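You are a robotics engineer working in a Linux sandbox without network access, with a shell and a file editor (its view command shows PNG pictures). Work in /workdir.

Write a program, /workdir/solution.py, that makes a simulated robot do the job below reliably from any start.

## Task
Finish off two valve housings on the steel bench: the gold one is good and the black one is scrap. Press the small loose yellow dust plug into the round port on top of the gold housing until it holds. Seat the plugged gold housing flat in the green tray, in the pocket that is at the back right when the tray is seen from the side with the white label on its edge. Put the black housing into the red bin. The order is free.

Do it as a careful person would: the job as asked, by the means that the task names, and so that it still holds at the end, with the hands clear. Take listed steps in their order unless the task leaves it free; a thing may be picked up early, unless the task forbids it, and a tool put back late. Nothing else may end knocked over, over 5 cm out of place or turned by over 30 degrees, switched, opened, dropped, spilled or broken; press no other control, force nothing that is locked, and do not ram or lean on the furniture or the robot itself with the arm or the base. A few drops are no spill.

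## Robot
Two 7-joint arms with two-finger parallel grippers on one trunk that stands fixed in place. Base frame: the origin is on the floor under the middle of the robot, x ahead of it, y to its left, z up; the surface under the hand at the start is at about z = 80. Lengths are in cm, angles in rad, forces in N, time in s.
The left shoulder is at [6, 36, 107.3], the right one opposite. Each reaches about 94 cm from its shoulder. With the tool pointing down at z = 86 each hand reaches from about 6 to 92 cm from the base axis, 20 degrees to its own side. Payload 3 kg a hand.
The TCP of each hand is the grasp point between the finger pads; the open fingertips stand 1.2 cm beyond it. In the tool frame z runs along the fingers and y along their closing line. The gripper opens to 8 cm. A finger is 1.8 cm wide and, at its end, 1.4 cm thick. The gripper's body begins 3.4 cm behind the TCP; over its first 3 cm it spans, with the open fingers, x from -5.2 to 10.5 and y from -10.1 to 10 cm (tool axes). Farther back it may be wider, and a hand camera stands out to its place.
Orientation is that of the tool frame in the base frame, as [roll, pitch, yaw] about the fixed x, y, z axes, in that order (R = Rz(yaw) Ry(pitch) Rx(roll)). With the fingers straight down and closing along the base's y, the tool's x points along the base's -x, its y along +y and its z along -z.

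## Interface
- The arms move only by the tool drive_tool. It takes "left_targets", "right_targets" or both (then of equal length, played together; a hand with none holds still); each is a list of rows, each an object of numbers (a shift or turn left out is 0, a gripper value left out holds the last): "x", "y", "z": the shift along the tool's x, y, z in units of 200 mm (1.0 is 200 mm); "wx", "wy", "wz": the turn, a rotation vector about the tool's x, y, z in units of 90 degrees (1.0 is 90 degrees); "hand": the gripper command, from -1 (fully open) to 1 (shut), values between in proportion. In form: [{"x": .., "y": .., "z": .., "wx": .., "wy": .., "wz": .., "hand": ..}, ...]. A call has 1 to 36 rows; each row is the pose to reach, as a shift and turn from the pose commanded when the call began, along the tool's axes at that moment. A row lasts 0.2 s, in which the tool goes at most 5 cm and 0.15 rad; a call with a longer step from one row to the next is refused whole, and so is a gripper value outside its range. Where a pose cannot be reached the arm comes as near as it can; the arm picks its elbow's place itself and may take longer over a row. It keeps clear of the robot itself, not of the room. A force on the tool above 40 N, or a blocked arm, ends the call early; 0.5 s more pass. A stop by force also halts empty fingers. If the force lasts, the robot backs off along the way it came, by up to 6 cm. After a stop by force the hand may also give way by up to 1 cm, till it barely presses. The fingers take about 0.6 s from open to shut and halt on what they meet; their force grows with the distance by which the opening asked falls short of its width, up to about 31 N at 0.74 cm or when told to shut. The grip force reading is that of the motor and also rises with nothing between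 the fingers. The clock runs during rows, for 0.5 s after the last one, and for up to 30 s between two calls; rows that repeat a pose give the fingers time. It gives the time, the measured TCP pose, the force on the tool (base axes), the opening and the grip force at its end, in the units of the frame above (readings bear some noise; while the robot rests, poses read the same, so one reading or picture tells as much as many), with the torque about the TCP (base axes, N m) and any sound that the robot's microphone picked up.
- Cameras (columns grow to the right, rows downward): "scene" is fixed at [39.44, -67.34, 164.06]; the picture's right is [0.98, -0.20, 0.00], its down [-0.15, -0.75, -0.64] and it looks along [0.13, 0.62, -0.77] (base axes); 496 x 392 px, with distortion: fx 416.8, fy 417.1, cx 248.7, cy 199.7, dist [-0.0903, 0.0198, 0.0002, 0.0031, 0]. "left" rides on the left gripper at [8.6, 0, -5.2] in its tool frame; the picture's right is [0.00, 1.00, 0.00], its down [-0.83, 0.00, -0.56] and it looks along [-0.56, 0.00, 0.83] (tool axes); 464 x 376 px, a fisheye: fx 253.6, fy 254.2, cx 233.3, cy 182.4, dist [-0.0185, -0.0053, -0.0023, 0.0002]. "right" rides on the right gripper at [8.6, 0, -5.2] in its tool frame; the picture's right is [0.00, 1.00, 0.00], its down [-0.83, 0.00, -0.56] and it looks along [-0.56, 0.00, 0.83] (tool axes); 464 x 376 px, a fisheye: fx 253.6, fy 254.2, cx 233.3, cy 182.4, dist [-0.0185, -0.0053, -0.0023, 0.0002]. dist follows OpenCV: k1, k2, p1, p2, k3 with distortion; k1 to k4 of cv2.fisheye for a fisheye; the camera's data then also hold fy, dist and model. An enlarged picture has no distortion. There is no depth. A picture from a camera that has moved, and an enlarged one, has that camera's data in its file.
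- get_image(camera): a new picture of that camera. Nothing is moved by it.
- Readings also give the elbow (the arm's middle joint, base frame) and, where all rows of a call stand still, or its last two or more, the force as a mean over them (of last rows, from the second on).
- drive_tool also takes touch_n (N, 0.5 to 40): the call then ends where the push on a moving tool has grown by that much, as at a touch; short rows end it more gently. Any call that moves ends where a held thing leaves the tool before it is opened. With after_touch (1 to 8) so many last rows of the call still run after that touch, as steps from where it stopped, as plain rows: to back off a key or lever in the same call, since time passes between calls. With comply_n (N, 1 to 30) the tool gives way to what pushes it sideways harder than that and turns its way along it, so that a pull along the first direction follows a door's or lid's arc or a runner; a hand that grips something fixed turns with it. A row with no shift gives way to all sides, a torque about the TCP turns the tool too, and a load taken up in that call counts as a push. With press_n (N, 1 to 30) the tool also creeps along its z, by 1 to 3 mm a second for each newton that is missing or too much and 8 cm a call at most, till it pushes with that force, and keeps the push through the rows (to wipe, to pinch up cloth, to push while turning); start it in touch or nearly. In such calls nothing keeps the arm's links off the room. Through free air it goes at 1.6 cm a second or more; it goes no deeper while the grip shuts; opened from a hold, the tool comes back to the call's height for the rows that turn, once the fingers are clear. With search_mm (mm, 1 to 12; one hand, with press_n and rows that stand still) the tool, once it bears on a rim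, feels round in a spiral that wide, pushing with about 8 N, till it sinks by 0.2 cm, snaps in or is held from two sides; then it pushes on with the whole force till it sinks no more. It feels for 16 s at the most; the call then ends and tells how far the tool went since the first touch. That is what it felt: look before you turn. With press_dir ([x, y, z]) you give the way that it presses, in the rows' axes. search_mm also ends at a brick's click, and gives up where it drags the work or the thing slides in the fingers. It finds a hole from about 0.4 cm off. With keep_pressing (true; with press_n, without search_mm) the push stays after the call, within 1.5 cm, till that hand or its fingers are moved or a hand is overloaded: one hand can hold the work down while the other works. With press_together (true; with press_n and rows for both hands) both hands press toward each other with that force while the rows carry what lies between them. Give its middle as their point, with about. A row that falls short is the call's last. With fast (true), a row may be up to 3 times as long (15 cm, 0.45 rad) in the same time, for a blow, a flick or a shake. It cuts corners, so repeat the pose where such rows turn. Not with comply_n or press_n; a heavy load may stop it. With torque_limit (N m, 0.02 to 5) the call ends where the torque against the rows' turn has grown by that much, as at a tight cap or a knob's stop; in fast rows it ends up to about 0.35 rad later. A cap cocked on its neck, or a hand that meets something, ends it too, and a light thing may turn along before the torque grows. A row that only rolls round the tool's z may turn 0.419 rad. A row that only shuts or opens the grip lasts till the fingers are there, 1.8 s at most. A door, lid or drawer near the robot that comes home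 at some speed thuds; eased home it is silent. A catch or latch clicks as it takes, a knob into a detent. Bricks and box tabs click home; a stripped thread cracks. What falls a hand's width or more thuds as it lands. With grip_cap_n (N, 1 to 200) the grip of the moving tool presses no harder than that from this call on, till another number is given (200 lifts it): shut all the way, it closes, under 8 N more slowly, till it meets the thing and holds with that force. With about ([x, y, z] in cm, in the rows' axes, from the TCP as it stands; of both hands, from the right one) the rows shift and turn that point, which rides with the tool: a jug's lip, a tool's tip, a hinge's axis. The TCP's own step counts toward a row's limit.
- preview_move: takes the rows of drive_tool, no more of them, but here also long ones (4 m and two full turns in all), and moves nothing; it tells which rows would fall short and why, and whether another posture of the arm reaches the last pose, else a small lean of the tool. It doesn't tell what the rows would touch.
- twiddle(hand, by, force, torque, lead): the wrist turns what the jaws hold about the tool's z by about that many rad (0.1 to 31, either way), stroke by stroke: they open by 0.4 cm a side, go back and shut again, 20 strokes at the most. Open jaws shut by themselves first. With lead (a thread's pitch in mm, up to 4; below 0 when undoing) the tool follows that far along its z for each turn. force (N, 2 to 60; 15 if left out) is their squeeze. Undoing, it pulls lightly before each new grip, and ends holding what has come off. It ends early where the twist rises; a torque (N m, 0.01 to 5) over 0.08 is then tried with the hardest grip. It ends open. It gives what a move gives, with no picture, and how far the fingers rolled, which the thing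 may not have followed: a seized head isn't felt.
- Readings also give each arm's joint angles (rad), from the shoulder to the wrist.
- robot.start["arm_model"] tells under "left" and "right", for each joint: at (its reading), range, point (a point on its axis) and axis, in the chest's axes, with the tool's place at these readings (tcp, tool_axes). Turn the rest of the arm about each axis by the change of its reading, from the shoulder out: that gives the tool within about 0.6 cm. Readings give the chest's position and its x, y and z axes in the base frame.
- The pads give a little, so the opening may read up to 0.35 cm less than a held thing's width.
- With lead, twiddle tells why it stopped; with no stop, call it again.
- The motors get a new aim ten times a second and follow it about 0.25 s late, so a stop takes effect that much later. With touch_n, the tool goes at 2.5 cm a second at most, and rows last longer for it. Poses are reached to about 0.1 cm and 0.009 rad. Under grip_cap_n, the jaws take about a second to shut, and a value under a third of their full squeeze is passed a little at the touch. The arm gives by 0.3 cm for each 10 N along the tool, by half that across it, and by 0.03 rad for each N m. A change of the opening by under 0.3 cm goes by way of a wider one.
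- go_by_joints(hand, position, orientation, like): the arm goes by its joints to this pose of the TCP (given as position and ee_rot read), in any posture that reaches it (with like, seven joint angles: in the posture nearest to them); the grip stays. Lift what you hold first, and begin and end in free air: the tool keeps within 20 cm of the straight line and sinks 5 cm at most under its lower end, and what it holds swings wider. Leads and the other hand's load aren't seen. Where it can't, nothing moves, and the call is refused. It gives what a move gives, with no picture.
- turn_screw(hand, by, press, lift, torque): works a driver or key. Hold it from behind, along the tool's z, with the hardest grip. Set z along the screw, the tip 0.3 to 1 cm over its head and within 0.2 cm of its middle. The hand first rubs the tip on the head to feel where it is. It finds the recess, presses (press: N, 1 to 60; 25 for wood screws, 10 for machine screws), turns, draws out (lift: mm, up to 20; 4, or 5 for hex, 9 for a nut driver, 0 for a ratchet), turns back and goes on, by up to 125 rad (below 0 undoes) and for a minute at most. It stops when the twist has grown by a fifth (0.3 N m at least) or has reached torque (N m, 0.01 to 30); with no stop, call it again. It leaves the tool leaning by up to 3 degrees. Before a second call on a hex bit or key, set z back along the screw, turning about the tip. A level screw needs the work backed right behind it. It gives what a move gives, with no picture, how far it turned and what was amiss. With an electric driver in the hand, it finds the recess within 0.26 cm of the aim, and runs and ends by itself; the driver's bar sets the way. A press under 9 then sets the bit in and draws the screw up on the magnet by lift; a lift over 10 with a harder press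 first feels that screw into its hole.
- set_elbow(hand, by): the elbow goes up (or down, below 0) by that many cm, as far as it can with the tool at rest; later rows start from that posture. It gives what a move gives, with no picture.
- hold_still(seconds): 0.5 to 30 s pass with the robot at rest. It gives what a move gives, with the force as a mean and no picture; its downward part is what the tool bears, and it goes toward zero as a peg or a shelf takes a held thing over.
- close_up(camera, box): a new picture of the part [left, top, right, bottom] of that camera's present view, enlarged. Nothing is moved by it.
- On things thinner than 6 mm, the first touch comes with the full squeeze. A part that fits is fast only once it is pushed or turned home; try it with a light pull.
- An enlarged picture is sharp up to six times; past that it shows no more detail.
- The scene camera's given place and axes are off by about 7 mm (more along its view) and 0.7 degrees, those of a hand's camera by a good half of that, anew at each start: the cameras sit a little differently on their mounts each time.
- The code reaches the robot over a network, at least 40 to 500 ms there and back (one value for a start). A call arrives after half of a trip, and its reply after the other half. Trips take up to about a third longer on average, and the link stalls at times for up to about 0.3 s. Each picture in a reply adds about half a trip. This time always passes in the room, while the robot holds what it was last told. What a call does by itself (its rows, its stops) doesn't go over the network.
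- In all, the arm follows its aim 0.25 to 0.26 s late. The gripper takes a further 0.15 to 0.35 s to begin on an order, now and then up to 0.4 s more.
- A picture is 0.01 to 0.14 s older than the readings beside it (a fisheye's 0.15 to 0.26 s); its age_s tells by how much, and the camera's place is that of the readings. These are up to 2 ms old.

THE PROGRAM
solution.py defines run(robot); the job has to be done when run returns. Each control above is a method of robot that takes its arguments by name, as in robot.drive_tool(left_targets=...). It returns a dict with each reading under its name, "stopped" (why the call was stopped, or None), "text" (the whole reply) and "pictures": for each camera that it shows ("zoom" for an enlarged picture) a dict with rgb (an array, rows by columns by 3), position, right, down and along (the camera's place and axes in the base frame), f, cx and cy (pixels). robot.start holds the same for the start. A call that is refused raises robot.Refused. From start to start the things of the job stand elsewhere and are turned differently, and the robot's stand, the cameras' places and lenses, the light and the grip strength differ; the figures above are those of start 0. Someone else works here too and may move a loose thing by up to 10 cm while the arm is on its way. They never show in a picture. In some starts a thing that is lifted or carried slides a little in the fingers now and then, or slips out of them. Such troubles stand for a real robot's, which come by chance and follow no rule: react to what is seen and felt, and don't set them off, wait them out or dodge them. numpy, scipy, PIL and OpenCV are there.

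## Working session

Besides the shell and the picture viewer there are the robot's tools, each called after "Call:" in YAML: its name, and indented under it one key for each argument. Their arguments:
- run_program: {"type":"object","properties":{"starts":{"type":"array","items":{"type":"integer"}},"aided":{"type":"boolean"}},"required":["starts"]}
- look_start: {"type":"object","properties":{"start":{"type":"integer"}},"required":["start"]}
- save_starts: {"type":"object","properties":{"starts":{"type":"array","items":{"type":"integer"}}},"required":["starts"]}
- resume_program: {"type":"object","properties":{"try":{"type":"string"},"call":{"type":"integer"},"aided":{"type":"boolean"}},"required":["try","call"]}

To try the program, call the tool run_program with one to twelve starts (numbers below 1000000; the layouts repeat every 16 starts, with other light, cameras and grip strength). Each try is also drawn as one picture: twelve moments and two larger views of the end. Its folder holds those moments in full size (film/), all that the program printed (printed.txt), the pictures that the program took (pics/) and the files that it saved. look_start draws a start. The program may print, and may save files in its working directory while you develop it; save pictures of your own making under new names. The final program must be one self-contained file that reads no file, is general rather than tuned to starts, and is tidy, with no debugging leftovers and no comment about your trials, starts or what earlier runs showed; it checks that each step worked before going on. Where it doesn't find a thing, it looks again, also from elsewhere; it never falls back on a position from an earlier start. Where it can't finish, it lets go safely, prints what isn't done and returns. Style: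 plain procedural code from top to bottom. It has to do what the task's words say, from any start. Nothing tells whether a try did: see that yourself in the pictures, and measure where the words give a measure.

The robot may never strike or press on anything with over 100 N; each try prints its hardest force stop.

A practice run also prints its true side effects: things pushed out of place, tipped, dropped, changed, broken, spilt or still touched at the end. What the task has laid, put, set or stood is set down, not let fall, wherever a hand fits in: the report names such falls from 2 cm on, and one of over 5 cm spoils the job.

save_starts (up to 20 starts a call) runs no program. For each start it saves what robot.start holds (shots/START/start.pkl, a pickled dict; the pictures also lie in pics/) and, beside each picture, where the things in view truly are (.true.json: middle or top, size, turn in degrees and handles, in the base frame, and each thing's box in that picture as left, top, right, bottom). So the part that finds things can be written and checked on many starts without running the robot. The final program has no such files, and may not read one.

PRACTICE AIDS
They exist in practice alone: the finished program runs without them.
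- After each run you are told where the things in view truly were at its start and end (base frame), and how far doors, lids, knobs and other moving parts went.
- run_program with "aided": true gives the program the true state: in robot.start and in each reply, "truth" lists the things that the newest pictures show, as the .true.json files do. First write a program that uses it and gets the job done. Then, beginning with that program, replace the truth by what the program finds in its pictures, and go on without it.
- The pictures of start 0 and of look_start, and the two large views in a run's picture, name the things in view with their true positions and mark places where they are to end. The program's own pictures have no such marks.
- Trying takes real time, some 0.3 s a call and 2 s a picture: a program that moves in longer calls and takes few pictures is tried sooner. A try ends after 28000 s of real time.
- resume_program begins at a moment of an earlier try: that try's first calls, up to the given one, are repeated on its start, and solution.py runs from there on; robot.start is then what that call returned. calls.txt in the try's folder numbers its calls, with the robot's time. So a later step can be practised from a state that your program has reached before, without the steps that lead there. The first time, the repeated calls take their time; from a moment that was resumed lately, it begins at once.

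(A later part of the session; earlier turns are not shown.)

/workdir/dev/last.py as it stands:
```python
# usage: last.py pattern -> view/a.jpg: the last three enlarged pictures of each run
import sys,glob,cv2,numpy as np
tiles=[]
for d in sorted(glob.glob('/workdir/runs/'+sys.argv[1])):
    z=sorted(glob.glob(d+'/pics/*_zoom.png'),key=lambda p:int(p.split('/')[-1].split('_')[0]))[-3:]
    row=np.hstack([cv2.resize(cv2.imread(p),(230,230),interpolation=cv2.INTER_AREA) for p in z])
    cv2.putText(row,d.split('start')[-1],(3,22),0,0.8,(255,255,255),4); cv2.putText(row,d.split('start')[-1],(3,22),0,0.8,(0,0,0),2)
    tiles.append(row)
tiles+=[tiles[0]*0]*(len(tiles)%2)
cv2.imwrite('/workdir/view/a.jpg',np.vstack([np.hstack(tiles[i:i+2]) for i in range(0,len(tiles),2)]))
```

Call:
run_program:
  starts: [116,117,118,119,120,121,122,123]

```text
start 116: the program ran to its end; ended at 199 s after 131 calls; force stops 0; side effects: none; picture: runs/038_start116/film.png
truly, at the start (base frame, cm): valve housing middle [55.0, 6.3, 81.1], turned -44.0 degrees; green tray fourth pocket top [74.6, 5.2, 80.8], turned -92.0 degrees; valve housing middle [39.4, -0.1, 81.1], turned -75.0 degrees; reject bin top [54.2, -39.5, 80.4], turned -9.0 degrees; dust plug middle [49.0, 18.0, 81.0], turned -90.0 degrees; code reader middle [72.4, -19.9, 88.3], turned -160.0 degrees; reject bin middle [54.2, -39.5, 86.2], turned -9.0 degrees; dust plug middle [74.8, 15.9, 83.5], turned -92.0 degrees; valve housing middle [67.5, 27.2, 81.9], turned -88.0 degrees; part tray middle [71.2, 10.0, 80.8], turned -92.0 degrees; valve housing middle [75.0, 14.6, 81.9], turned -92.0 degrees
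truly, at the end (base frame, cm): valve housing middle [74.6, 5.3, 81.9], turned -92.0 degrees; green tray fourth pocket top [74.6, 5.2, 80.8], turned -92.0 degrees; valve housing middle [52.9, -41.6, 81.5], turned 172.0 degrees; reject bin top [54.2, -39.5, 80.4], turned -9.0 degrees; reject bin middle [54.2, -39.5, 86.2], turned -9.0 degrees; cell lamp switch middle [69.5, 48.2, 86.7], turned to 90.0 degrees (shut 0.0, open 90.0); start button middle [69.5, 53.2, 86.2], slid to -0.0 (shut 0.0, open 0.4); valve housing middle [67.3, 36.6, 81.9], turned -88.0 degrees; reset button middle [69.5, 57.8, 86.2], slid to -0.0 (shut 0.0, open 0.4); valve housing middle [67.5, 27.2, 81.9], turned -88.0 degrees; route card middle [69.0, -37.0, 80.1], turned -87.0 degrees; part tray middle [71.0, 32.0, 80.8], turned -88.0 degrees; ink pad middle [73.0, -52.0, 80.8], turned -93.0 degrees; shuttle switch middle [69.5, 63.2, 86.7], turned to 0.0 degrees (shut 0.0, open 90.0); code reader middle [72.4, -19.9, 88.3], turned -160.0 degrees
truly, parts that move: cell lamp switch turns from 0 (shut) to 90 (open) degrees: 90 at the start, 90 to 90 on the way, 90 at the end; start button slides from 0 (shut) to 4 (open) mm: -0 at the start, -0 to -0 on the way, -0 at the end; reset button slides from 0 (shut) to 4 (open) mm: -0 at the start, -0 to -0 on the way, -0 at the end; shuttle switch turns from 0 (shut) to 90 (open) degrees: 0 at the start, 0 to 0 on the way, 0 at the end; tools drawer slides from 0 (shut) to 400 (open) mm: 0 at the start, 0 to 0 on the way, 0 at the end; spares drawer slides from 0 (shut) to 400 (open) mm: 0 at the start, 0 to 0 on the way, 0 at the end; ultrasonic bath timer knob turns from 0 (shut) to 270 (open) degrees: 0 at the start, 0 to 0 on the way, 0 at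 the end; ultrasonic bath power button slides from 0 (shut) to 2 (open) mm: -0 at the start, -0 to -0 on the way, -0 at the end
The job is done.

start 117: the program ran to its end; ended at 265 s after 151 calls; force stops 0; side effects: none; picture: runs/038_start117/film.png
truly, at the start (base frame, cm): valve housing middle [61.6, 7.9, 81.1], turned 170.0 degrees; green tray fourth pocket top [84.6, 5.2, 80.8], turned -92.0 degrees; valve housing middle [49.6, 0.8, 81.1], turned 129.0 degrees; reject bin top [56.9, -28.3, 80.4], turned -164.0 degrees; code reader middle [82.4, -19.9, 88.3], turned -160.0 degrees; reject bin middle [56.9, -28.3, 86.2], turned -164.0 degrees; dust plug middle [59.0, 18.0, 81.0], turned -90.0 degrees
truly, at the end (base frame, cm): valve housing middle [84.7, 5.1, 81.9], turned 88.0 degrees; green tray fourth pocket top [84.6, 5.2, 80.8], turned -92.0 degrees; valve housing middle [53.2, -27.4, 81.5], turned -158.0 degrees; reject bin top [56.9, -28.3, 80.4], turned -164.0 degrees; reject bin middle [56.9, -28.3, 86.2], turned -164.0 degrees; cell lamp switch middle [79.5, 48.2, 86.7], turned to 90.0 degrees (shut 0.0, open 90.0)
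truly, parts that move: tools drawer slides from 0 (shut) to 400 (open) mm: 0 at the start, 0 to 0 on the way, 0 at the end; cell lamp switch turns from 0 (shut) to 90 (open) degrees: 90 at the start, 90 to 90 on the way, 90 at the end; start button slides from 0 (shut) to 4 (open) mm: -0 at the start, -0 to -0 on the way, -0 at the end; reset button slides from 0 (shut) to 4 (open) mm: -0 at the start, -0 to -0 on the way, -0 at the end; test button slides from 0 (shut) to 4 (open) mm: -0 at the start, -0 to -0 on the way, -0 at the end
Could not put the black housing into the bin this time: the black housing slipped out of the fingers
Could not put the black housing into the bin this time: the black housing slipped out of the fingers
The job is done.

start 118: the program ran to its end; ended at 510 s after 259 calls; force stops 0; side effects: none; picture: runs/038_start118/film.png
truly, at the start (base frame, cm): valve housing middle [59.5, 2.4, 81.1], turned 107.0 degrees; green tray fourth pocket top [74.6, 10.2, 80.8], turned -92.0 degrees; valve housing middle [39.8, -2.1, 81.1], turned 43.0 degrees; reject bin top [54.0, -23.3, 80.4], turned 2.0 degrees; code reader middle [72.4, -14.9, 88.3], turned -160.0 degrees; reject bin middle [54.0, -23.3, 86.2], turned 2.0 degrees; rubber stamp middle [80.0, -29.0, 83.9], turned -86.0 degrees; route card middle [69.0, -32.0, 80.1], turned -87.0 degrees; sponge middle [71.0, -4.0, 81.6]; gauge plunger middle [96.5, -5.0, 98.0], slid to -0.0 (shut 0.0, open 2.9); bath lid middle [99.2, -32.0, 95.6], turned -90.0 degrees; ultrasonic bath timer knob middle [90.6, -35.0, 83.2], turned to 0.0 degrees (shut 0.0, open 270.0); ink pad middle [73.0, -47.0, 80.8], turned -93.0 degrees; valve housing middle [67.5, 32.2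, 81.9], turned -89.0 degrees; degreaser pump middle [105.7, -38.0, 112.5], slid to -0.0 (shut 0.0, open 2.0); dust plug middle [49.0, 23.0, 81.0], turned -90.0 degrees
truly, at the end (base frame, cm): valve housing middle [74.7, 10.1, 81.9], turned 89.0 degrees; green tray fourth pocket top [74.6, 10.2, 80.8], turned -92.0 degrees; valve housing middle [51.7, -25.8, 81.8], turned 94.0 degrees; reject bin top [54.0, -23.3, 80.4], turned 2.0 degrees; reject bin middle [54.0, -23.3, 86.2], turned 2.0 degrees; cell lamp switch middle [69.5, 53.2, 86.7], turned to 90.0 degrees (shut 0.0, open 90.0); valve housing middle [67.3, 41.6, 81.9], turned -89.0 degrees; valve housing middle [67.5, 32.2, 81.9], turned -89.0 degrees; start button middle [69.5, 58.2, 86.2], slid to -0.0 (shut 0.0, open 0.4); part tray middle [71.0, 37.0, 80.8], turned -89.0 degrees; ink pad middle [73.0, -47.0, 80.8], turned -93.0 degrees; route card middle [69.0, -32.0, 80.1], turned -87.0 degrees; reset button middle [69.5, 62.8, 86.2], slid to -0.0 (shut 0.0, open 0.4)
truly, parts that move: gauge plunger slides from 0 (shut) to 29 (open) mm: -0 at the start, -0 to -0 on the way, -0 at the end; ultrasonic bath timer knob turns from 0 (shut) to 270 (open) degrees: 0 at the start, 0 to 0 on the way, 0 at the end; degreaser pump slides from 0 (shut) to 20 (open) mm: -0 at the start, -0 to -0 on the way, -0 at the end; cell lamp switch turns from 0 (shut) to 90 (open) degrees: 90 at the start, 90 to 90 on the way, 90 at the end; start button slides from 0 (shut) to 4 (open) mm: -0 at the start, -0 to -0 on the way, -0 at the end; reset button slides from 0 (shut) to 4 (open) mm: -0 at the start, -0 to -0 on the way, -0 at the end; test button slides from 0 (shut) to 4 (open) mm: -0 at the start, -0 to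 -0 on the way, -0 at the end; tester clamp turns from 0 (shut) to 100 (open) degrees: 100 at the start, 100 to 100 on the way, 100 at the end
Could not put the black housing into the bin this time: the black housing is no longer where it was seen
Could not put the black housing into the bin this time: the black housing slipped out of the fingers
Could not press the plug into the gold housing this time: the plug slipped out of the fingers
Could not press the plug into the gold housing this time: the gold housing is no longer where it was seen
The job is done.

start 119: the program ran to its end; ended at 299 s after 203 calls; force stops 0; side effects: none; picture: runs/038_start119/film.png
truly, at the start (base frame, cm): valve housing middle [46.6, 4.4, 81.1], turned -28.0 degrees; green tray fourth pocket top [79.6, 10.2, 80.8], turned -92.0 degrees; valve housing middle [58.4, -1.5, 81.1], turned 53.0 degrees; reject bin top [51.4, -35.9, 80.4], turned 113.0 degrees; dust plug middle [54.0, 23.0, 81.0], turned -90.0 degrees; reject bin middle [51.4, -35.9, 86.2], turned 113.0 degrees; valve housing middle [72.5, 32.2, 81.9], turned -89.0 degrees; dust plug middle [79.8, 20.9, 83.5], turned -92.0 degrees; part tray middle [76.2, 15.0, 80.8], turned -92.0 degrees; valve housing middle [80.0, 19.6, 81.9], turned -92.0 degrees; valve housing middle [72.3, 41.6, 81.9], turned -89.0 degrees; valve housing middle [79.7, 32.4, 81.9], turned -89.0 degrees; part tray middle [76.0, 37.0, 80.8], turned -89.0 degrees; code reader middle [77.4, -14.9, 88.3], turned -160.0 degrees
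truly, at the end (base frame, cm): valve housing middle [79.7, 10.1, 81.9], turned -92.0 degrees; green tray fourth pocket top [79.6, 10.2, 80.8], turned -92.0 degrees; valve housing middle [53.2, -34.2, 81.5], turned -67.0 degrees; reject bin top [51.4, -35.9, 80.4], turned 113.0 degrees; reject bin middle [51.4, -35.9, 86.2], turned 113.0 degrees; cell lamp switch middle [74.5, 53.2, 86.7], turned to 90.0 degrees (shut 0.0, open 90.0); valve housing middle [72.3, 41.6, 81.9], turned -89.0 degrees; valve housing middle [72.5, 32.2, 81.9], turned -89.0 degrees; start button middle [74.5, 58.2, 86.2], slid to -0.0 (shut 0.0, open 0.4)
truly, parts that move: cell lamp switch turns from 0 (shut) to 90 (open) degrees: 90 at the start, 90 to 90 on the way, 90 at the end; gauge plunger slides from 0 (shut) to 29 (open) mm: -0 at the start, -0 to -0 on the way, -0 at the end; test button slides from 0 (shut) to 4 (open) mm: -0 at the start, -0 to -0 on the way, -0 at the end; tools drawer slides from 0 (shut) to 400 (open) mm: 0 at the start, 0 to 0 on the way, 0 at the end; spray bottle trigger turns from 0 (shut) to 20 (open) degrees: -0 at the start, -0 to -0 on the way, -0 at the end; spares drawer slides from 0 (shut) to 400 (open) mm: 0 at the start, 0 to 0 on the way, 0 at the end; ultrasonic bath timer knob turns from 0 (shut) to 270 (open) degrees: 0 at the start, 0 to 0 on the way, 0 at the end; start button slides from 0 (shut) to 4 (open) mm: -0 at the start, -0 to -0 on the way, -0 at the end
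Could not put the black housing into the bin this time: the black housing slipped out of the fingers
Could not put the black housing into the bin this time: the black housing slipped out of the fingers
The job is done.

start 120: the program ran to its end; ended at 251 s after 142 calls; force stops 0; side effects: none; picture: runs/038_start120/film.png
truly, at the start (base frame, cm): valve housing middle [43.6, 5.7, 81.1], turned -178.0 degrees; green tray fourth pocket top [74.6, 5.2, 80.8], turned -92.0 degrees; valve housing middle [56.5, -9.0, 81.1], turned 2.0 degrees; reject bin top [54.6, -40.8, 80.4], turned 1.0 degrees; code reader middle [72.4, -19.9, 88.3], turned -160.0 degrees; reject bin middle [54.6, -40.8, 86.2], turned 1.0 degrees; valve housing middle [67.5, 27.2, 81.9], turned -89.0 degrees; dust plug middle [74.8, 15.9, 83.5], turned -92.0 degrees; valve housing middle [74.7, 27.4, 81.9], turned -89.0 degrees; dust plug middle [49.0, 18.0, 81.0], turned -90.0 degrees; valve housing middle [67.3, 36.6, 81.9], turned -89.0 degrees; valve housing middle [75.0, 14.6, 81.9], turned -92.0 degrees; part tray middle [71.0, 32.0, 80.8], turned -89.0 degrees; part tray middle [71.2, 10.0, 80.8], turned -92.0 degrees; cell lamp switch middle [69.5, 48.2, 86.7], turned to 90.0 degrees (shut 0.0, open 90.0); route card middle [69.0, -37.0, 80.1], turned -87.0 degrees
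truly, at the end (base frame, cm): valve housing middle [74.8, 5.1, 81.9], turned 88.0 degrees; green tray fourth pocket top [74.6, 5.2, 80.8], turned -92.0 degrees; valve housing middle [53.7, -43.3, 81.5], turned 1.0 degrees; reject bin top [54.6, -40.8, 80.4], turned 1.0 degrees; reject bin middle [54.6, -40.8, 86.2], turned 1.0 degrees; cell lamp switch middle [69.5, 48.2, 86.7], turned to 90.0 degrees (shut 0.0, open 90.0); start button middle [69.5, 53.2, 86.2], slid to -0.0 (shut 0.0, open 0.4); valve housing middle [67.3, 36.6, 81.9], turned -89.0 degrees; reset button middle [69.5, 57.8, 86.2], slid to -0.0 (shut 0.0, open 0.4); valve housing middle [67.5, 27.2, 81.9], turned -89.0 degrees; route card middle [69.0, -37.0, 80.1], turned -87.0 degrees; part tray middle [71.0, 32.0, 80.8], turned -89.0 degrees; shuttle switch middle [69.5, 63.2, 86.7], turned to 0.0 degrees (shut 0.0, open 90.0); ink pad middle [73.0, -52.0, 80.8], turned -93.0 degrees; code reader middle [72.4, -19.9, 88.3], turned -160.0 degrees
truly, parts that move: cell lamp switch turns from 0 (shut) to 90 (open) degrees: 90 at the start, 90 to 90 on the way, 90 at the end; start button slides from 0 (shut) to 4 (open) mm: -0 at the start, -0 to -0 on the way, -0 at the end; reset button slides from 0 (shut) to 4 (open) mm: -0 at the start, -0 to -0 on the way, -0 at the end; gauge plunger slides from 0 (shut) to 29 (open) mm: -0 at the start, -0 to -0 on the way, -0 at the end; test button slides from 0 (shut) to 4 (open) mm: -0 at the start, -0 to -0 on the way, -0 at the end; ultrasonic bath timer knob turns from 0 (shut) to 270 (open) degrees: 0 at the start, 0 to 0 on the way, 0 at the end; spray bottle trigger turns from 0 (shut) to 20 (open) degrees: -0 at the start, -0 to -0 on the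 way, -0 at the end; shuttle switch turns from 0 (shut) to 90 (open) degrees: 0 at the start, 0 to 0 on the way, 0 at the end
Could not put the black housing into the bin this time: the black housing is no longer where it was seen
The job is done.

start 121: the program ran to its end; ended at 221 s after 132 calls; force stops 0; side effects: none; picture: runs/038_start121/film.png
truly, at the start (base frame, cm): valve housing middle [52.4, -3.0, 81.1], turned 72.0 degrees; green tray fourth pocket top [79.6, 0.2, 80.8], turned -92.0 degrees; valve housing middle [60.8, -12.8, 81.1], turned 93.0 degrees; reject bin top [51.4, -31.9, 80.4], turned -63.0 degrees; reject bin middle [51.4, -31.9, 86.2], turned -63.0 degrees; dust plug middle [54.0, 13.0, 81.0], turned -90.0 degrees; valve housing middle [72.5, 22.2, 81.9], turned -88.0 degrees; dust plug middle [79.8, 10.9, 83.5], turned -92.0 degrees; valve housing middle [72.3, 31.6, 81.9], turned -88.0 degrees; valve housing middle [79.7, 22.4, 81.9], turned -88.0 degrees; valve housing middle [80.0, 9.6, 81.9], turned -92.0 degrees; code reader middle [77.4, -24.9, 88.3], turned -160.0 degrees; part tray middle [76.2, 5.0, 80.8], turned -92.0 degrees; part tray middle [76.0, 27.0, 80.8], turned -88.0 degrees; cell lamp switch middle [74.5, 43.2, 86.7], turned to 90.0 degrees (shut 0.0, open 90.0)
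truly, at the end (base frame, cm): valve housing middle [79.6, 0.3, 81.9], turned 88.0 degrees; green tray fourth pocket top [79.6, 0.2, 80.8], turned -92.0 degrees; valve housing middle [47.6, -29.9, 81.5], turned -62.0 degrees; reject bin top [51.4, -31.9, 80.4], turned -63.0 degrees; reject bin middle [51.4, -31.9, 86.2], turned -63.0 degrees; cell lamp switch middle [74.5, 43.2, 86.7], turned to 90.0 degrees (shut 0.0, open 90.0); start button middle [74.5, 48.2, 86.2], slid to -0.0 (shut 0.0, open 0.4); reset button middle [74.5, 52.8, 86.2], slid to -0.0 (shut 0.0, open 0.4); valve housing middle [72.3, 31.6, 81.9], turned -88.0 degrees; shuttle switch middle [74.5, 58.2, 86.7], turned to 0.0 degrees (shut 0.0, open 90.0)
truly, parts that move: cell lamp switch turns from 0 (shut) to 90 (open) degrees: 90 at the start, 90 to 90 on the way, 90 at the end; start button slides from 0 (shut) to 4 (open) mm: -0 at the start, -0 to -0 on the way, -0 at the end; reset button slides from 0 (shut) to 4 (open) mm: -0 at the start, -0 to -0 on the way, -0 at the end; shuttle switch turns from 0 (shut) to 90 (open) degrees: 0 at the start, 0 to 0 on the way, 0 at the end; gauge plunger slides from 0 (shut) to 29 (open) mm: -0 at the start, -0 to -0 on the way, -0 at the end; test button slides from 0 (shut) to 4 (open) mm: -0 at the start, -0 to -0 on the way, -0 at the end; tools drawer slides from 0 (shut) to 400 (open) mm: 0 at the start, 0 to 0 on the way, 0 at the end; tester clamp turns from 0 (shut) to 100 (open) degrees: 100 at the start, 100 to 100 on the way, 100 at the end
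The job is done.

start 122: the program ran to its end; ended at 284 s after 156 calls; force stops 0; side effects: none; picture: runs/038_start122/film.png
truly, at the start (base frame, cm): valve housing middle [43.8, 12.8, 81.1], turned 84.0 degrees; green tray fourth pocket top [79.6, 10.2, 80.8], turned -92.0 degrees; valve housing middle [45.6, 1.4, 81.1], turned 155.0 degrees; reject bin top [54.4, -20.5, 80.4], turned 75.0 degrees; code reader middle [77.4, -14.9, 88.3], turned -160.0 degrees; reject bin middle [54.4, -20.5, 86.2], turned 75.0 degrees; dust plug middle [54.0, 23.0, 81.0], turned -90.0 degrees; route card middle [74.0, -32.0, 80.1], turned -87.0 degrees; rubber stamp middle [85.0, -29.0, 83.9], turned -86.0 degrees; sponge middle [76.0, -4.0, 81.6]
truly, at the end (base frame, cm): valve housing middle [79.6, 10.2, 81.9], turned 88.0 degrees; green tray fourth pocket top [79.6, 10.2, 80.8], turned -92.0 degrees; valve housing middle [56.4, -22.4, 81.5], turned -104.0 degrees; reject bin middle [54.4, -20.5, 86.2], turned 75.0 degrees; cell lamp switch middle [74.5, 53.2, 86.7], turned to 90.0 degrees (shut 0.0, open 90.0); valve housing middle [72.3, 41.6, 81.9], turned -89.0 degrees; valve housing middle [72.5, 32.2, 81.9], turned -89.0 degrees; start button middle [74.5, 58.2, 86.2], slid to -0.0 (shut 0.0, open 0.4)
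truly, parts that move: cell lamp switch turns from 0 (shut) to 90 (open) degrees: 90 at the start, 90 to 90 on the way, 90 at the end; tools drawer slides from 0 (shut) to 400 (open) mm: 0 at the start, 0 to 0 on the way, 0 at the end; ultrasonic bath timer knob turns from 0 (shut) to 270 (open) degrees: 0 at the start, 0 to 0 on the way, 0 at the end; start button slides from 0 (shut) to 4 (open) mm: -0 at the start, -0 to -0 on the way, -0 at the end; reset button slides from 0 (shut) to 4 (open) mm: -0 at the start, -0 to -0 on the way, -0 at the end; test button slides from 0 (shut) to 4 (open) mm: -0 at the start, -0 to -0 on the way, -0 at the end; gauge plunger slides from 0 (shut) to 29 (open) mm: -0 at the start, -0 to -0 on the way, -0 at the end; tester clamp turns from 0 (shut) to 100 (open) degrees: 100 at the start, 100 to 100 on the way, 100 at the end
Could not seat the gold housing in the tray this time: the gold housing slipped out of the fingers
The job is done.

start 123: the program ran to its end; ended at 253 s after 147 calls; force stops 0; side effects: none; picture: runs/038_start123/film.png
truly, at the start (base frame, cm): valve housing middle [58.8, 11.6, 81.1], turned -164.0 degrees; green tray fourth pocket top [79.6, 10.2, 80.8], turned -92.0 degrees; valve housing middle [61.2, 0.9, 81.1], turned -70.0 degrees; reject bin top [52.7, -33.2, 80.4], turned 100.0 degrees; reject bin middle [52.7, -33.2, 86.2], turned 100.0 degrees; code reader middle [77.4, -14.9, 88.3], turned -160.0 degrees; dust plug middle [79.8, 20.9, 83.5], turned -92.0 degrees; valve housing middle [72.5, 32.2, 81.9], turned -89.0 degrees; dust plug middle [54.0, 23.0, 81.0], turned -90.0 degrees; sponge middle [76.0, -4.0, 81.6]; valve housing middle [80.0, 19.6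, 81.9], turned -92.0 degrees; part tray middle [76.2, 15.0, 80.8], turned -92.0 degrees; valve housing middle [79.7, 32.4, 81.9], turned -89.0 degrees; valve housing middle [72.3, 41.6, 81.9], turned -89.0 degrees; part tray middle [76.0, 37.0, 80.8], turned -89.0 degrees; route card middle [74.0, -32.0, 80.1], turned -87.0 degrees
truly, at the end (base frame, cm): valve housing middle [79.7, 10.1, 81.9], turned 88.0 degrees; green tray fourth pocket top [79.6, 10.2, 80.8], turned -92.0 degrees; valve housing middle [54.9, -34.0, 81.5], turned 100.0 degrees; reject bin top [52.7, -33.2, 80.4], turned 100.0 degrees; reject bin middle [52.7, -33.2, 86.2], turned 100.0 degrees; cell lamp switch middle [74.5, 53.2, 86.7], turned to 90.0 degrees (shut 0.0, open 90.0); valve housing middle [72.3, 41.6, 81.9], turned -89.0 degrees; valve housing middle [72.5, 32.2, 81.9], turned -89.0 degrees; start button middle [74.5, 58.2, 86.2], slid to -0.0 (shut 0.0, open 0.4)
truly, parts that move: cell lamp switch turns from 0 (shut) to 90 (open) degrees: 90 at the start, 90 to 90 on the way, 90 at the end; gauge plunger slides from 0 (shut) to 29 (open) mm: -0 at the start, -0 to -0 on the way, -0 at the end; test button slides from 0 (shut) to 4 (open) mm: -0 at the start, -0 to -0 on the way, -0 at the end; tools drawer slides from 0 (shut) to 400 (open) mm: 0 at the start, 0 to 0 on the way, 0 at the end; ultrasonic bath timer knob turns from 0 (shut) to 270 (open) degrees: 0 at the start, 0 to 0 on the way, 0 at the end; ultrasonic bath power button slides from 0 (shut) to 2 (open) mm: -0 at the start, -0 to -0 on the way, -0 at the end; start button slides from 0 (shut) to 4 (open) mm: -0 at the start, -0 to -0 on the way, -0 at the end; reset button slides from 0 (shut) to 4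 (open) mm: -0 at the start, -0 to -0 on the way, -0 at the end
Could not put the black housing into the bin this time: the black housing is no longer where it was seen
The job is done.
```

```bash
cd /workdir; python3 dev/last.py '038_*'
```

```text
(no output)
```

View /workdir/view/a.jpg

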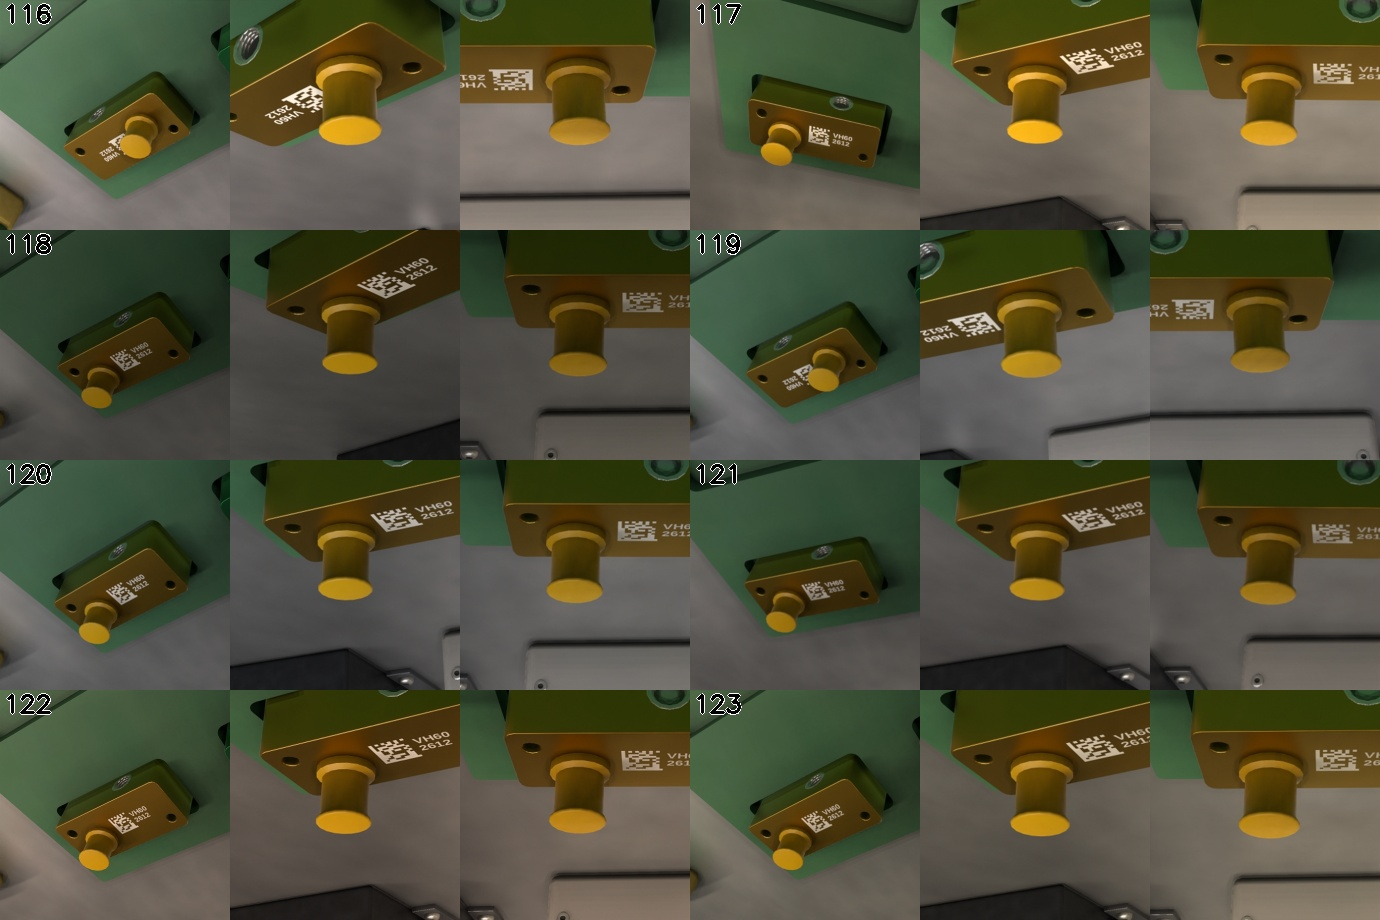

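Call:
run_program:
  starts: [124,125,126,127,128,129,130,131]

```text
start 124: the program ran to its end; ended at 305 s after 147 calls; force stops 0; side effects: none; picture: runs/039_start124/film.png
truly, at the start (base frame, cm): valve housing middle [51.9, 6.3, 81.1], turned 108.0 degrees; green tray fourth pocket top [79.6, 5.2, 80.8], turned -92.0 degrees; valve housing middle [58.2, 1.7, 81.1], turned -67.0 degrees; reject bin top [59.4, -45.8, 80.4], turned 9.0 degrees; reject bin middle [59.4, -45.8, 86.2], turned 9.0 degrees; code reader middle [77.4, -19.9, 88.3], turned -160.0 degrees; dust plug middle [79.8, 15.9, 83.5], turned -92.0 degrees; valve housing middle [72.5, 27.2, 81.9], turned -88.0 degrees; dust plug middle [54.0, 18.0, 81.0], turned -90.0 degrees; valve housing middle [80.0, 14.6, 81.9], turned -92.0 degrees; valve housing middle [79.7, 27.4, 81.9], turned -88.0 degrees; part tray middle [76.2, 10.0, 80.8], turned -92.0 degrees; valve housing middle [72.3, 36.6, 81.9], turned -88.0 degrees; part tray middle [76.0, 32.0, 80.8], turned -88.0 degrees
truly, at the end (base frame, cm): valve housing middle [79.7, 5.2, 81.9], turned 88.0 degrees; green tray fourth pocket top [79.6, 5.2, 80.8], turned -92.0 degrees; valve housing middle [55.1, -41.1, 81.5], turned 24.0 degrees; reject bin top [59.4, -45.8, 80.4], turned 9.0 degrees; reject bin middle [59.4, -45.8, 86.2], turned 9.0 degrees; cell lamp switch middle [74.5, 48.2, 86.7], turned to 90.0 degrees (shut 0.0, open 90.0); valve housing middle [72.3, 36.6, 81.9], turned -88.0 degrees; start button middle [74.5, 53.2, 86.2], slid to -0.0 (shut 0.0, open 0.4)
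truly, parts that move: cell lamp switch turns from 0 (shut) to 90 (open) degrees: 90 at the start, 90 to 90 on the way, 90 at the end; start button slides from 0 (shut) to 4 (open) mm: -0 at the start, -0 to -0 on the way, -0 at the end; reset button slides from 0 (shut) to 4 (open) mm: -0 at the start, -0 to -0 on the way, -0 at the end; test button slides from 0 (shut) to 4 (open) mm: -0 at the start, -0 to -0 on the way, -0 at the end; gauge plunger slides from 0 (shut) to 29 (open) mm: -0 at the start, -0 to -0 on the way, -0 at the end; tools drawer slides from 0 (shut) to 400 (open) mm: 0 at the start, 0 to 0 on the way, 0 at the end; ultrasonic bath timer knob turns from 0 (shut) to 270 (open) degrees: 0 at the start, 0 to 0 on the way, 0 at the end; spray bottle trigger turns from 0 (shut) to 20 (open) degrees: -0 at the start, -0 to -0 on the way, -0 at the end
Could not put the black housing into the bin this time: the black housing slipped out of the fingers
Could not seat the gold housing in the tray this time: the gold housing slipped out of the fingers
The job is done.

start 125: the program ran to its end; ended at 275 s after 166 calls; force stops 0; side effects: none; picture: runs/039_start125/film.png
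truly, at the start (base frame, cm): valve housing middle [69.9, 1.4, 81.1], turned 72.0 degrees; green tray fourth pocket top [84.6, 5.2, 80.8], turned -92.0 degrees; valve housing middle [63.4, -6.8, 81.1], turned 71.0 degrees; reject bin top [54.6, -25.7, 80.4], turned -174.0 degrees; dust plug middle [59.0, 18.0, 81.0], turned -90.0 degrees; reject bin middle [54.6, -25.7, 86.2], turned -174.0 degrees; valve housing middle [77.5, 27.2, 81.9], turned -89.0 degrees; valve housing middle [77.3, 36.6, 81.9], turned -89.0 degrees; dust plug middle [84.8, 15.9, 83.5], turned -92.0 degrees; part tray middle [81.0, 32.0, 80.8], turned -89.0 degrees; valve housing middle [84.7, 27.4, 81.9], turned -89.0 degrees; valve housing middle [85.0, 14.6, 81.9], turned -92.0 degrees
truly, at the end (base frame, cm): valve housing middle [84.6, 5.2, 81.9], turned 88.0 degrees; green tray fourth pocket top [84.6, 5.2, 80.8], turned -92.0 degrees; valve housing middle [51.4, -23.9, 81.5], turned -88.0 degrees; reject bin top [54.6, -25.7, 80.4], turned -174.0 degrees; reject bin middle [54.6, -25.7, 86.2], turned -174.0 degrees
truly, parts that move: test button slides from 0 (shut) to 4 (open) mm: -0 at the start, -0 to -0 on the way, -0 at the end; tools drawer slides from 0 (shut) to 400 (open) mm: 0 at the start, 0 to 0 on the way, 0 at the end; ultrasonic bath timer knob turns from 0 (shut) to 270 (open) degrees: 0 at the start, 0 to 0 on the way, 0 at the end; spares drawer slides from 0 (shut) to 400 (open) mm: 0 at the start, 0 to 0 on the way, 0 at the end; cell lamp switch turns from 0 (shut) to 90 (open) degrees: 90 at the start, 90 to 90 on the way, 90 at the end; start button slides from 0 (shut) to 4 (open) mm: -0 at the start, -0 to -0 on the way, -0 at the end; reset button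 slides from 0 (shut) to 4 (open) mm: -0 at the start, -0 to -0 on the way, -0 at the end; gauge plunger slides from 0 (shut) to 29 (open) mm: -0 at the start, -0 to -0 on the way, -0 at the end
Could not put the black housing into the bin this time: the black housing is no longer where it was seen
Could not put the black housing into the bin this time: the right hand met something on its way down
The job is done.

start 126: the program ran to its end; ended at 249 s after 146 calls; force stops 0; side effects: none; picture: runs/039_start126/film.png
truly, at the start (base frame, cm): valve housing middle [50.8, 4.3, 81.1], turned 19.0 degrees; green tray fourth pocket top [79.6, 10.2, 80.8], turned -92.0 degrees; valve housing middle [60.0, -2.7, 81.1], turned -159.0 degrees; reject bin top [52.4, -26.2, 80.4], turned -119.0 degrees; code reader middle [77.4, -14.9, 88.3], turned -160.0 degrees; reject bin middle [52.4, -26.2, 86.2], turned -119.0 degrees; dust plug middle [79.8, 20.9, 83.5], turned -92.0 degrees; valve housing middle [72.5, 32.2, 81.9], turned -89.0 degrees; dust plug middle [54.0, 23.0, 81.0], turned -90.0 degrees; valve housing middle [80.0, 19.6, 81.9], turned -92.0 degrees; part tray middle [76.2, 15.0, 80.8], turned -92.0 degrees; valve housing middle [79.7, 32.4, 81.9], turned -89.0 degrees
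truly, at the end (base frame, cm): valve housing middle [79.6, 9.9, 81.9], turned 88.0 degrees; green tray fourth pocket top [79.6, 10.2, 80.8], turned -92.0 degrees; valve housing middle [49.8, -25.9, 81.5], turned 62.0 degrees; reject bin top [52.4, -26.2, 80.4], turned -119.0 degrees; reject bin middle [52.4, -26.2, 86.2], turned -119.0 degrees; cell lamp switch middle [74.5, 53.2, 86.7], turned to 90.0 degrees (shut 0.0, open 90.0); valve housing middle [72.3, 41.6, 81.9], turned -89.0 degrees; valve housing middle [72.5, 32.2, 81.9], turned -89.0 degrees
truly, parts that move: cell lamp switch turns from 0 (shut) to 90 (open) degrees: 90 at the start, 90 to 90 on the way, 90 at the end; start button slides from 0 (shut) to 4 (open) mm: -0 at the start, -0 to -0 on the way, -0 at the end; gauge plunger slides from 0 (shut) to 29 (open) mm: -0 at the start, -0 to -0 on the way, -0 at the end; test button slides from 0 (shut) to 4 (open) mm: -0 at the start, -0 to -0 on the way, -0 at the end; tools drawer slides from 0 (shut) to 400 (open) mm: 0 at the start, 0 to 0 on the way, 0 at the end; reset button slides from 0 (shut) to 4 (open) mm: -0 at the start, -0 to -0 on the way, -0 at the end; tester clamp turns from 0 (shut) to 100 (open) degrees: 100 at the start, 100 to 100 on the way, 100 at the end; parts scale tare button slides from 0 (shut) to 2 (open) mm: -0 at the start, -0 to -0 on the way, -0 at the end
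Could not put the black housing into the bin this time: the black housing is no longer where it was seen
The job is done.

start 127: the program ran to its end; ended at 218 s after 143 calls; force stops 0; side effects: none; picture: runs/039_start127/film.png
truly, at the start (base frame, cm): valve housing middle [47.0, 1.1, 81.1], turned 14.0 degrees; green tray fourth pocket top [74.6, 5.2, 80.8], turned -92.0 degrees; valve housing middle [39.8, -9.2, 81.1], turned 109.0 degrees; reject bin top [48.3, -22.0, 80.4], turned 90.0 degrees; code reader middle [72.4, -19.9, 88.3], turned -160.0 degrees; reject bin middle [48.3, -22.0, 86.2], turned 90.0 degrees; route card middle [69.0, -37.0, 80.1], turned -87.0 degrees; dust plug middle [49.0, 18.0, 81.0], turned -90.0 degrees; valve housing middle [67.5, 27.2, 81.9], turned -88.0 degrees; rubber stamp middle [80.0, -34.0, 83.9], turned -86.0 degrees; sponge middle [71.0, -9.0, 81.6]; valve housing middle [67.3, 36.6, 81.9], turned -88.0 degrees; dust plug middle [74.8, 15.9, 83.5], turned -92.0 degrees; part tray middle [71.0, 32.0, 80.8], turned -88.0 degrees; valve housing middle [74.7, 27.4, 81.9], turned -88.0 degrees; cell lamp switch middle [69.5, 48.2, 86.7], turned to 90.0 degrees (shut 0.0, open 90.0)
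truly, at the end (base frame, cm): valve housing middle [74.6, 5.4, 81.9], turned 88.0 degrees; green tray fourth pocket top [74.6, 5.2, 80.8], turned -92.0 degrees; valve housing middle [50.3, -22.7, 81.5], turned 87.0 degrees; reject bin top [48.3, -22.0, 80.4], turned 90.0 degrees; cell lamp switch middle [69.5, 48.2, 86.7], turned to 90.0 degrees (shut 0.0, open 90.0); reject bin middle [48.3, -22.0, 86.2], turned 90.0 degrees; start button middle [69.5, 53.2, 86.2], slid to -0.0 (shut 0.0, open 0.4); valve housing middle [67.3, 36.6, 81.9], turned -88.0 degrees; reset button middle [69.5, 57.8, 86.2], slid to -0.0 (shut 0.0, open 0.4); valve housing middle [67.5, 27.2, 81.9], turned -88.0 degrees; route card middle [69.0, -37.0, 80.1], turned -87.0 degrees; part tray middle [71.0, 32.0, 80.8], turned -88.0 degrees; shuttle switch middle [69.5, 63.2, 86.7], turned to 0.0 degrees (shut 0.0, open 90.0); ink pad middle [73.0, -52.0, 80.8], turned -93.0 degrees; code reader middle [72.4, -19.9, 88.3], turned -160.0 degrees
truly, parts that move: cell lamp switch turns from 0 (shut) to 90 (open) degrees: 90 at the start, 90 to 90 on the way, 90 at the end; start button slides from 0 (shut) to 4 (open) mm: -0 at the start, -0 to -0 on the way, -0 at the end; reset button slides from 0 (shut) to 4 (open) mm: -0 at the start, -0 to -0 on the way, -0 at the end; shuttle switch turns from 0 (shut) to 90 (open) degrees: 0 at the start, 0 to 0 on the way, 0 at the end; test button slides from 0 (shut) to 4 (open) mm: -0 at the start, -0 to -0 on the way, -0 at the end; gauge plunger slides from 0 (shut) to 29 (open) mm: -0 at the start, -0 to -0 on the way, -0 at the end; tester clamp turns from 0 (shut) to 100 (open) degrees: 100 at the start, 100 to 100 on the way, 100 at the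 end
The job is done.

start 128: the program ran to its end; ended at 218 s after 130 calls; force stops 0; side effects: none; picture: runs/039_start128/film.png
truly, at the start (base frame, cm): valve housing middle [64.8, 8.2, 81.1], turned -96.0 degrees; green tray fourth pocket top [79.6, 5.2, 80.8], turned -92.0 degrees; valve housing middle [62.6, -5.6, 81.1], turned 95.0 degrees; reject bin top [56.1, -29.0, 80.4], turned -45.0 degrees; dust plug middle [54.0, 18.0, 81.0], turned -90.0 degrees; valve housing middle [72.5, 27.2, 81.9], turned -89.0 degrees; reject bin middle [56.1, -29.0, 86.2], turned -45.0 degrees; valve housing middle [72.3, 36.6, 81.9], turned -89.0 degrees; code reader middle [77.4, -19.9, 88.3], turned -160.0 degrees; dust plug middle [79.8, 15.9, 83.5], turned -92.0 degrees; part tray middle [76.0, 32.0, 80.8], turned -89.0 degrees; valve housing middle [79.7, 27.4, 81.9], turned -89.0 degrees; valve housing middle [80.0, 14.6, 81.9], turned -92.0 degrees; part tray middle [76.2, 10.0, 80.8], turned -92.0 degrees; cell lamp switch middle [74.5, 48.2, 86.7], turned to 90.0 degrees (shut 0.0, open 90.0)
truly, at the end (base frame, cm): valve housing middle [79.6, 5.2, 81.9], turned -91.0 degrees; green tray fourth pocket top [79.6, 5.2, 80.8], turned -92.0 degrees; valve housing middle [52.6, -29.5, 81.5], turned 39.0 degrees; reject bin top [56.1, -29.0, 80.4], turned -45.0 degrees; reject bin middle [56.1, -29.0, 86.2], turned -45.0 degrees; cell lamp switch middle [74.5, 48.2, 86.7], turned to 90.0 degrees (shut 0.0, open 90.0); valve housing middle [72.3, 36.6, 81.9], turned -89.0 degrees; start button middle [74.5, 53.2, 86.2], slid to -0.0 (shut 0.0, open 0.4); reset button middle [74.5, 57.8, 86.2], slid to -0.0 (shut 0.0, open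 0.4)
truly, parts that move: cell lamp switch turns from 0 (shut) to 90 (open) degrees: 90 at the start, 90 to 90 on the way, 90 at the end; start button slides from 0 (shut) to 4 (open) mm: -0 at the start, -0 to -0 on the way, -0 at the end; gauge plunger slides from 0 (shut) to 29 (open) mm: -0 at the start, -0 to -0 on the way, -0 at the end; test button slides from 0 (shut) to 4 (open) mm: -0 at the start, -0 to -0 on the way, -0 at the end; tools drawer slides from 0 (shut) to 400 (open) mm: 0 at the start, 0 to 0 on the way, 0 at the end; spares drawer slides from 0 (shut) to 400 (open) mm: 0 at the start, 0 to 0 on the way, 0 at the end; ultrasonic bath timer knob turns from 0 (shut) to 270 (open) degrees: 0 at the start, 0 to 0 on the way, 0 at the end; parts scale tare button slides from 0 (shut) to 2 (open) mm: -0 at the start, -0 to -0 on the way, -0 at the end
The job is done.

start 129: the program ran to its end; ended at 326 s after 187 calls; force stops 0; side effects: none; picture: runs/039_start129/film.png
truly, at the start (base frame, cm): valve housing middle [63.3, 7.6, 81.1], turned 12.0 degrees; green tray fourth pocket top [79.6, 5.2, 80.8], turned -92.0 degrees; valve housing middle [52.0, 0.1, 81.1], turned 1.0 degrees; reject bin top [51.4, -34.2, 80.4], turned -160.0 degrees; dust plug middle [54.0, 18.0, 81.0], turned -90.0 degrees; valve housing middle [72.5, 27.2, 81.9], turned -89.0 degrees; dust plug middle [79.8, 15.9, 83.5], turned -92.0 degrees; reject bin middle [51.4, -34.2, 86.2], turned -160.0 degrees; part tray middle [76.2, 10.0, 80.8], turned -92.0 degrees; valve housing middle [80.0, 14.6, 81.9], turned -92.0 degrees; valve housing middle [72.3, 36.6, 81.9], turned -89.0 degrees; valve housing middle [79.7, 27.4, 81.9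], turned -89.0 degrees; part tray middle [76.0, 32.0, 80.8], turned -89.0 degrees; code reader middle [77.4, -19.9, 88.3], turned -160.0 degrees; cell lamp switch middle [74.5, 48.2, 86.7], turned to 90.0 degrees (shut 0.0, open 90.0)
truly, at the end (base frame, cm): valve housing middle [79.6, 5.2, 81.9], turned -92.0 degrees; green tray fourth pocket top [79.6, 5.2, 80.8], turned -92.0 degrees; valve housing middle [48.0, -33.0, 81.5], turned 20.0 degrees; reject bin top [51.4, -34.2, 80.4], turned -160.0 degrees; reject bin middle [51.4, -34.2, 86.2], turned -160.0 degrees; cell lamp switch middle [74.5, 48.2, 86.7], turned to 90.0 degrees (shut 0.0, open 90.0); valve housing middle [72.3, 36.6, 81.9], turned -89.0 degrees; start button middle [74.5, 53.2, 86.2], slid to -0.0 (shut 0.0, open 0.4)
truly, parts that move: cell lamp switch turns from 0 (shut) to 90 (open) degrees: 90 at the start, 90 to 90 on the way, 90 at the end; start button slides from 0 (shut) to 4 (open) mm: -0 at the start, -0 to -0 on the way, -0 at the end; reset button slides from 0 (shut) to 4 (open) mm: -0 at the start, -0 to -0 on the way, -0 at the end; tools drawer slides from 0 (shut) to 400 (open) mm: 0 at the start, 0 to 0 on the way, 0 at the end; spares drawer slides from 0 (shut) to 400 (open) mm: 0 at the start, 0 to 0 on the way, 0 at the end; test button slides from 0 (shut) to 4 (open) mm: -0 at the start, -0 to -0 on the way, -0 at the end; gauge plunger slides from 0 (shut) to 29 (open) mm: -0 at the start, -0 to -0 on the way, -0 at the end; tester clamp turns from 0 (shut) to 100 (open) degrees: 100 at the start, 100 to 100 on the way, 100 at the end
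Could not put the black housing into the bin this time: the black housing slipped out of the fingers
Could not press the plug into the gold housing this time: the plug is not where it was in the fingers
Could not seat the gold housing in the tray this time: the gold housing slipped out of the fingers
The job is done.

start 130: the program ran to its end; ended at 212 s after 134 calls; force stops 0; side effects: none; picture: runs/039_start130/film.png
truly, at the start (base frame, cm): valve housing middle [51.1, -5.3, 81.1], turned -134.0 degrees; green tray fourth pocket top [79.6, 0.2, 80.8], turned -92.0 degrees; valve housing middle [58.2, -14.6, 81.1], turned -62.0 degrees; reject bin top [54.9, -44.3, 80.4], turned -18.0 degrees; reject bin middle [54.9, -44.3, 86.2], turned -18.0 degrees; dust plug middle [54.0, 13.0, 81.0], turned -90.0 degrees; valve housing middle [72.5, 22.2, 81.9], turned -88.0 degrees; valve housing middle [72.3, 31.6, 81.9], turned -88.0 degrees; dust plug middle [79.8, 10.9, 83.5], turned -92.0 degrees; valve housing middle [79.7, 22.4, 81.9], turned -88.0 degrees; part tray middle [76.0, 27.0, 80.8], turned -88.0 degrees; valve housing middle [80.0, 9.6, 81.9], turned -92.0 degrees; cell lamp switch middle [74.5, 43.2, 86.7], turned to 90.0 degrees (shut 0.0, open 90.0); code reader middle [77.4, -24.9, 88.3], turned -160.0 degrees; part tray middle [76.2, 5.0, 80.8], turned -92.0 degrees
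truly, at the end (base frame, cm): valve housing middle [79.7, 0.1, 81.9], turned -91.0 degrees; green tray fourth pocket top [79.6, 0.2, 80.8], turned -92.0 degrees; valve housing middle [53.5, -46.4, 81.5], turned 163.0 degrees; reject bin top [54.9, -44.3, 80.4], turned -18.0 degrees; reject bin middle [54.9, -44.3, 86.2], turned -18.0 degrees; cell lamp switch middle [74.5, 43.2, 86.7], turned to 90.0 degrees (shut 0.0, open 90.0); start button middle [74.5, 48.2, 86.2], slid to -0.0 (shut 0.0, open 0.4); reset button middle [74.5, 52.8, 86.2], slid to -0.0 (shut 0.0, open 0.4); valve housing middle [72.3, 31.6, 81.9], turned -88.0 degrees; shuttle switch middle [74.5, 58.2, 86.7], turned to 0.0 degrees (shut 0.0, open 90.0)
truly, parts that move: cell lamp switch turns from 0 (shut) to 90 (open) degrees: 90 at the start, 90 to 90 on the way, 90 at the end; start button slides from 0 (shut) to 4 (open) mm: -0 at the start, -0 to -0 on the way, -0 at the end; reset button slides from 0 (shut) to 4 (open) mm: -0 at the start, -0 to -0 on the way, -0 at the end; shuttle switch turns from 0 (shut) to 90 (open) degrees: 0 at the start, 0 to 0 on the way, 0 at the end; gauge plunger slides from 0 (shut) to 29 (open) mm: -0 at the start, -0 to -0 on the way, -0 at the end; test button slides from 0 (shut) to 4 (open) mm: -0 at the start, -0 to -0 on the way, -0 at the end; tools drawer slides from 0 (shut) to 400 (open) mm: 0 at the start, 0 to 0 on the way, 0 at the end; spares drawer slides from 0 (shut) to 400 (open) mm: 0 at the start, 0 to 0 on the way, 0 at the end
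The job is done.

start 131: the program ran to its end; ended at 267 s after 129 calls; force stops 0; side effects: none; picture: runs/039_start131/film.png
truly, at the start (base frame, cm): valve housing middle [62.7, -7.0, 81.1], turned -19.0 degrees; green tray fourth pocket top [84.6, 0.2, 80.8], turned -92.0 degrees; valve housing middle [54.1, -11.5, 81.1], turned 70.0 degrees; reject bin top [58.8, -40.9, 80.4], turned -8.0 degrees; dust plug middle [59.0, 13.0, 81.0], turned -90.0 degrees; valve housing middle [77.5, 22.2, 81.9], turned -88.0 degrees; valve housing middle [77.3, 31.6, 81.9], turned -88.0 degrees; reject bin middle [58.8, -40.9, 86.2], turned -8.0 degrees; dust plug middle [84.8, 10.9, 83.5], turned -92.0 degrees; part tray middle [81.0, 27.0, 80.8], turned -88.0 degrees; valve housing middle [84.7, 22.4, 81.9], turned -88.0 degrees; cell lamp switch middle [79.5, 43.2, 86.7], turned to 90.0 degrees (shut 0.0, open 90.0); part tray middle [81.2, 5.0, 80.8], turned -92.0 degrees; valve housing middle [85.0, 9.6, 81.9], turned -92.0 degrees
truly, at the end (base frame, cm): valve housing middle [84.7, 0.2, 81.9], turned -92.0 degrees; green tray fourth pocket top [84.6, 0.2, 80.8], turned -92.0 degrees; valve housing middle [57.6, -43.2, 81.5], turned -8.0 degrees; reject bin top [58.8, -40.9, 80.4], turned -8.0 degrees; reject bin middle [58.8, -40.9, 86.2], turned -8.0 degrees; cell lamp switch middle [79.5, 43.2, 86.7], turned to 90.0 degrees (shut 0.0, open 90.0)
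truly, parts that move: cell lamp switch turns from 0 (shut) to 90 (open) degrees: 90 at the start, 90 to 90 on the way, 90 at the end; tools drawer slides from 0 (shut) to 400 (open) mm: 0 at the start, 0 to 0 on the way, 0 at the end; spares drawer slides from 0 (shut) to 400 (open) mm: 0 at the start, 0 to 0 on the way, 0 at the end; ultrasonic bath timer knob turns from 0 (shut) to 270 (open) degrees: 0 at the start, 0 to 0 on the way, 0 at the end; test button slides from 0 (shut) to 4 (open) mm: -0 at the start, -0 to -0 on the way, -0 at the end; start button slides from 0 (shut) to 4 (open) mm: -0 at the start, -0 to -0 on the way, -0 at the end; reset button slides from 0 (shut) to 4 (open) mm: -0 at the start, -0 to -0 on the way, -0 at the end; gauge plunger slides from 0 (shut) to 29 (open) mm: -0 at the start, -0 to -0 on the way, -0 at the end
The job is done.
```

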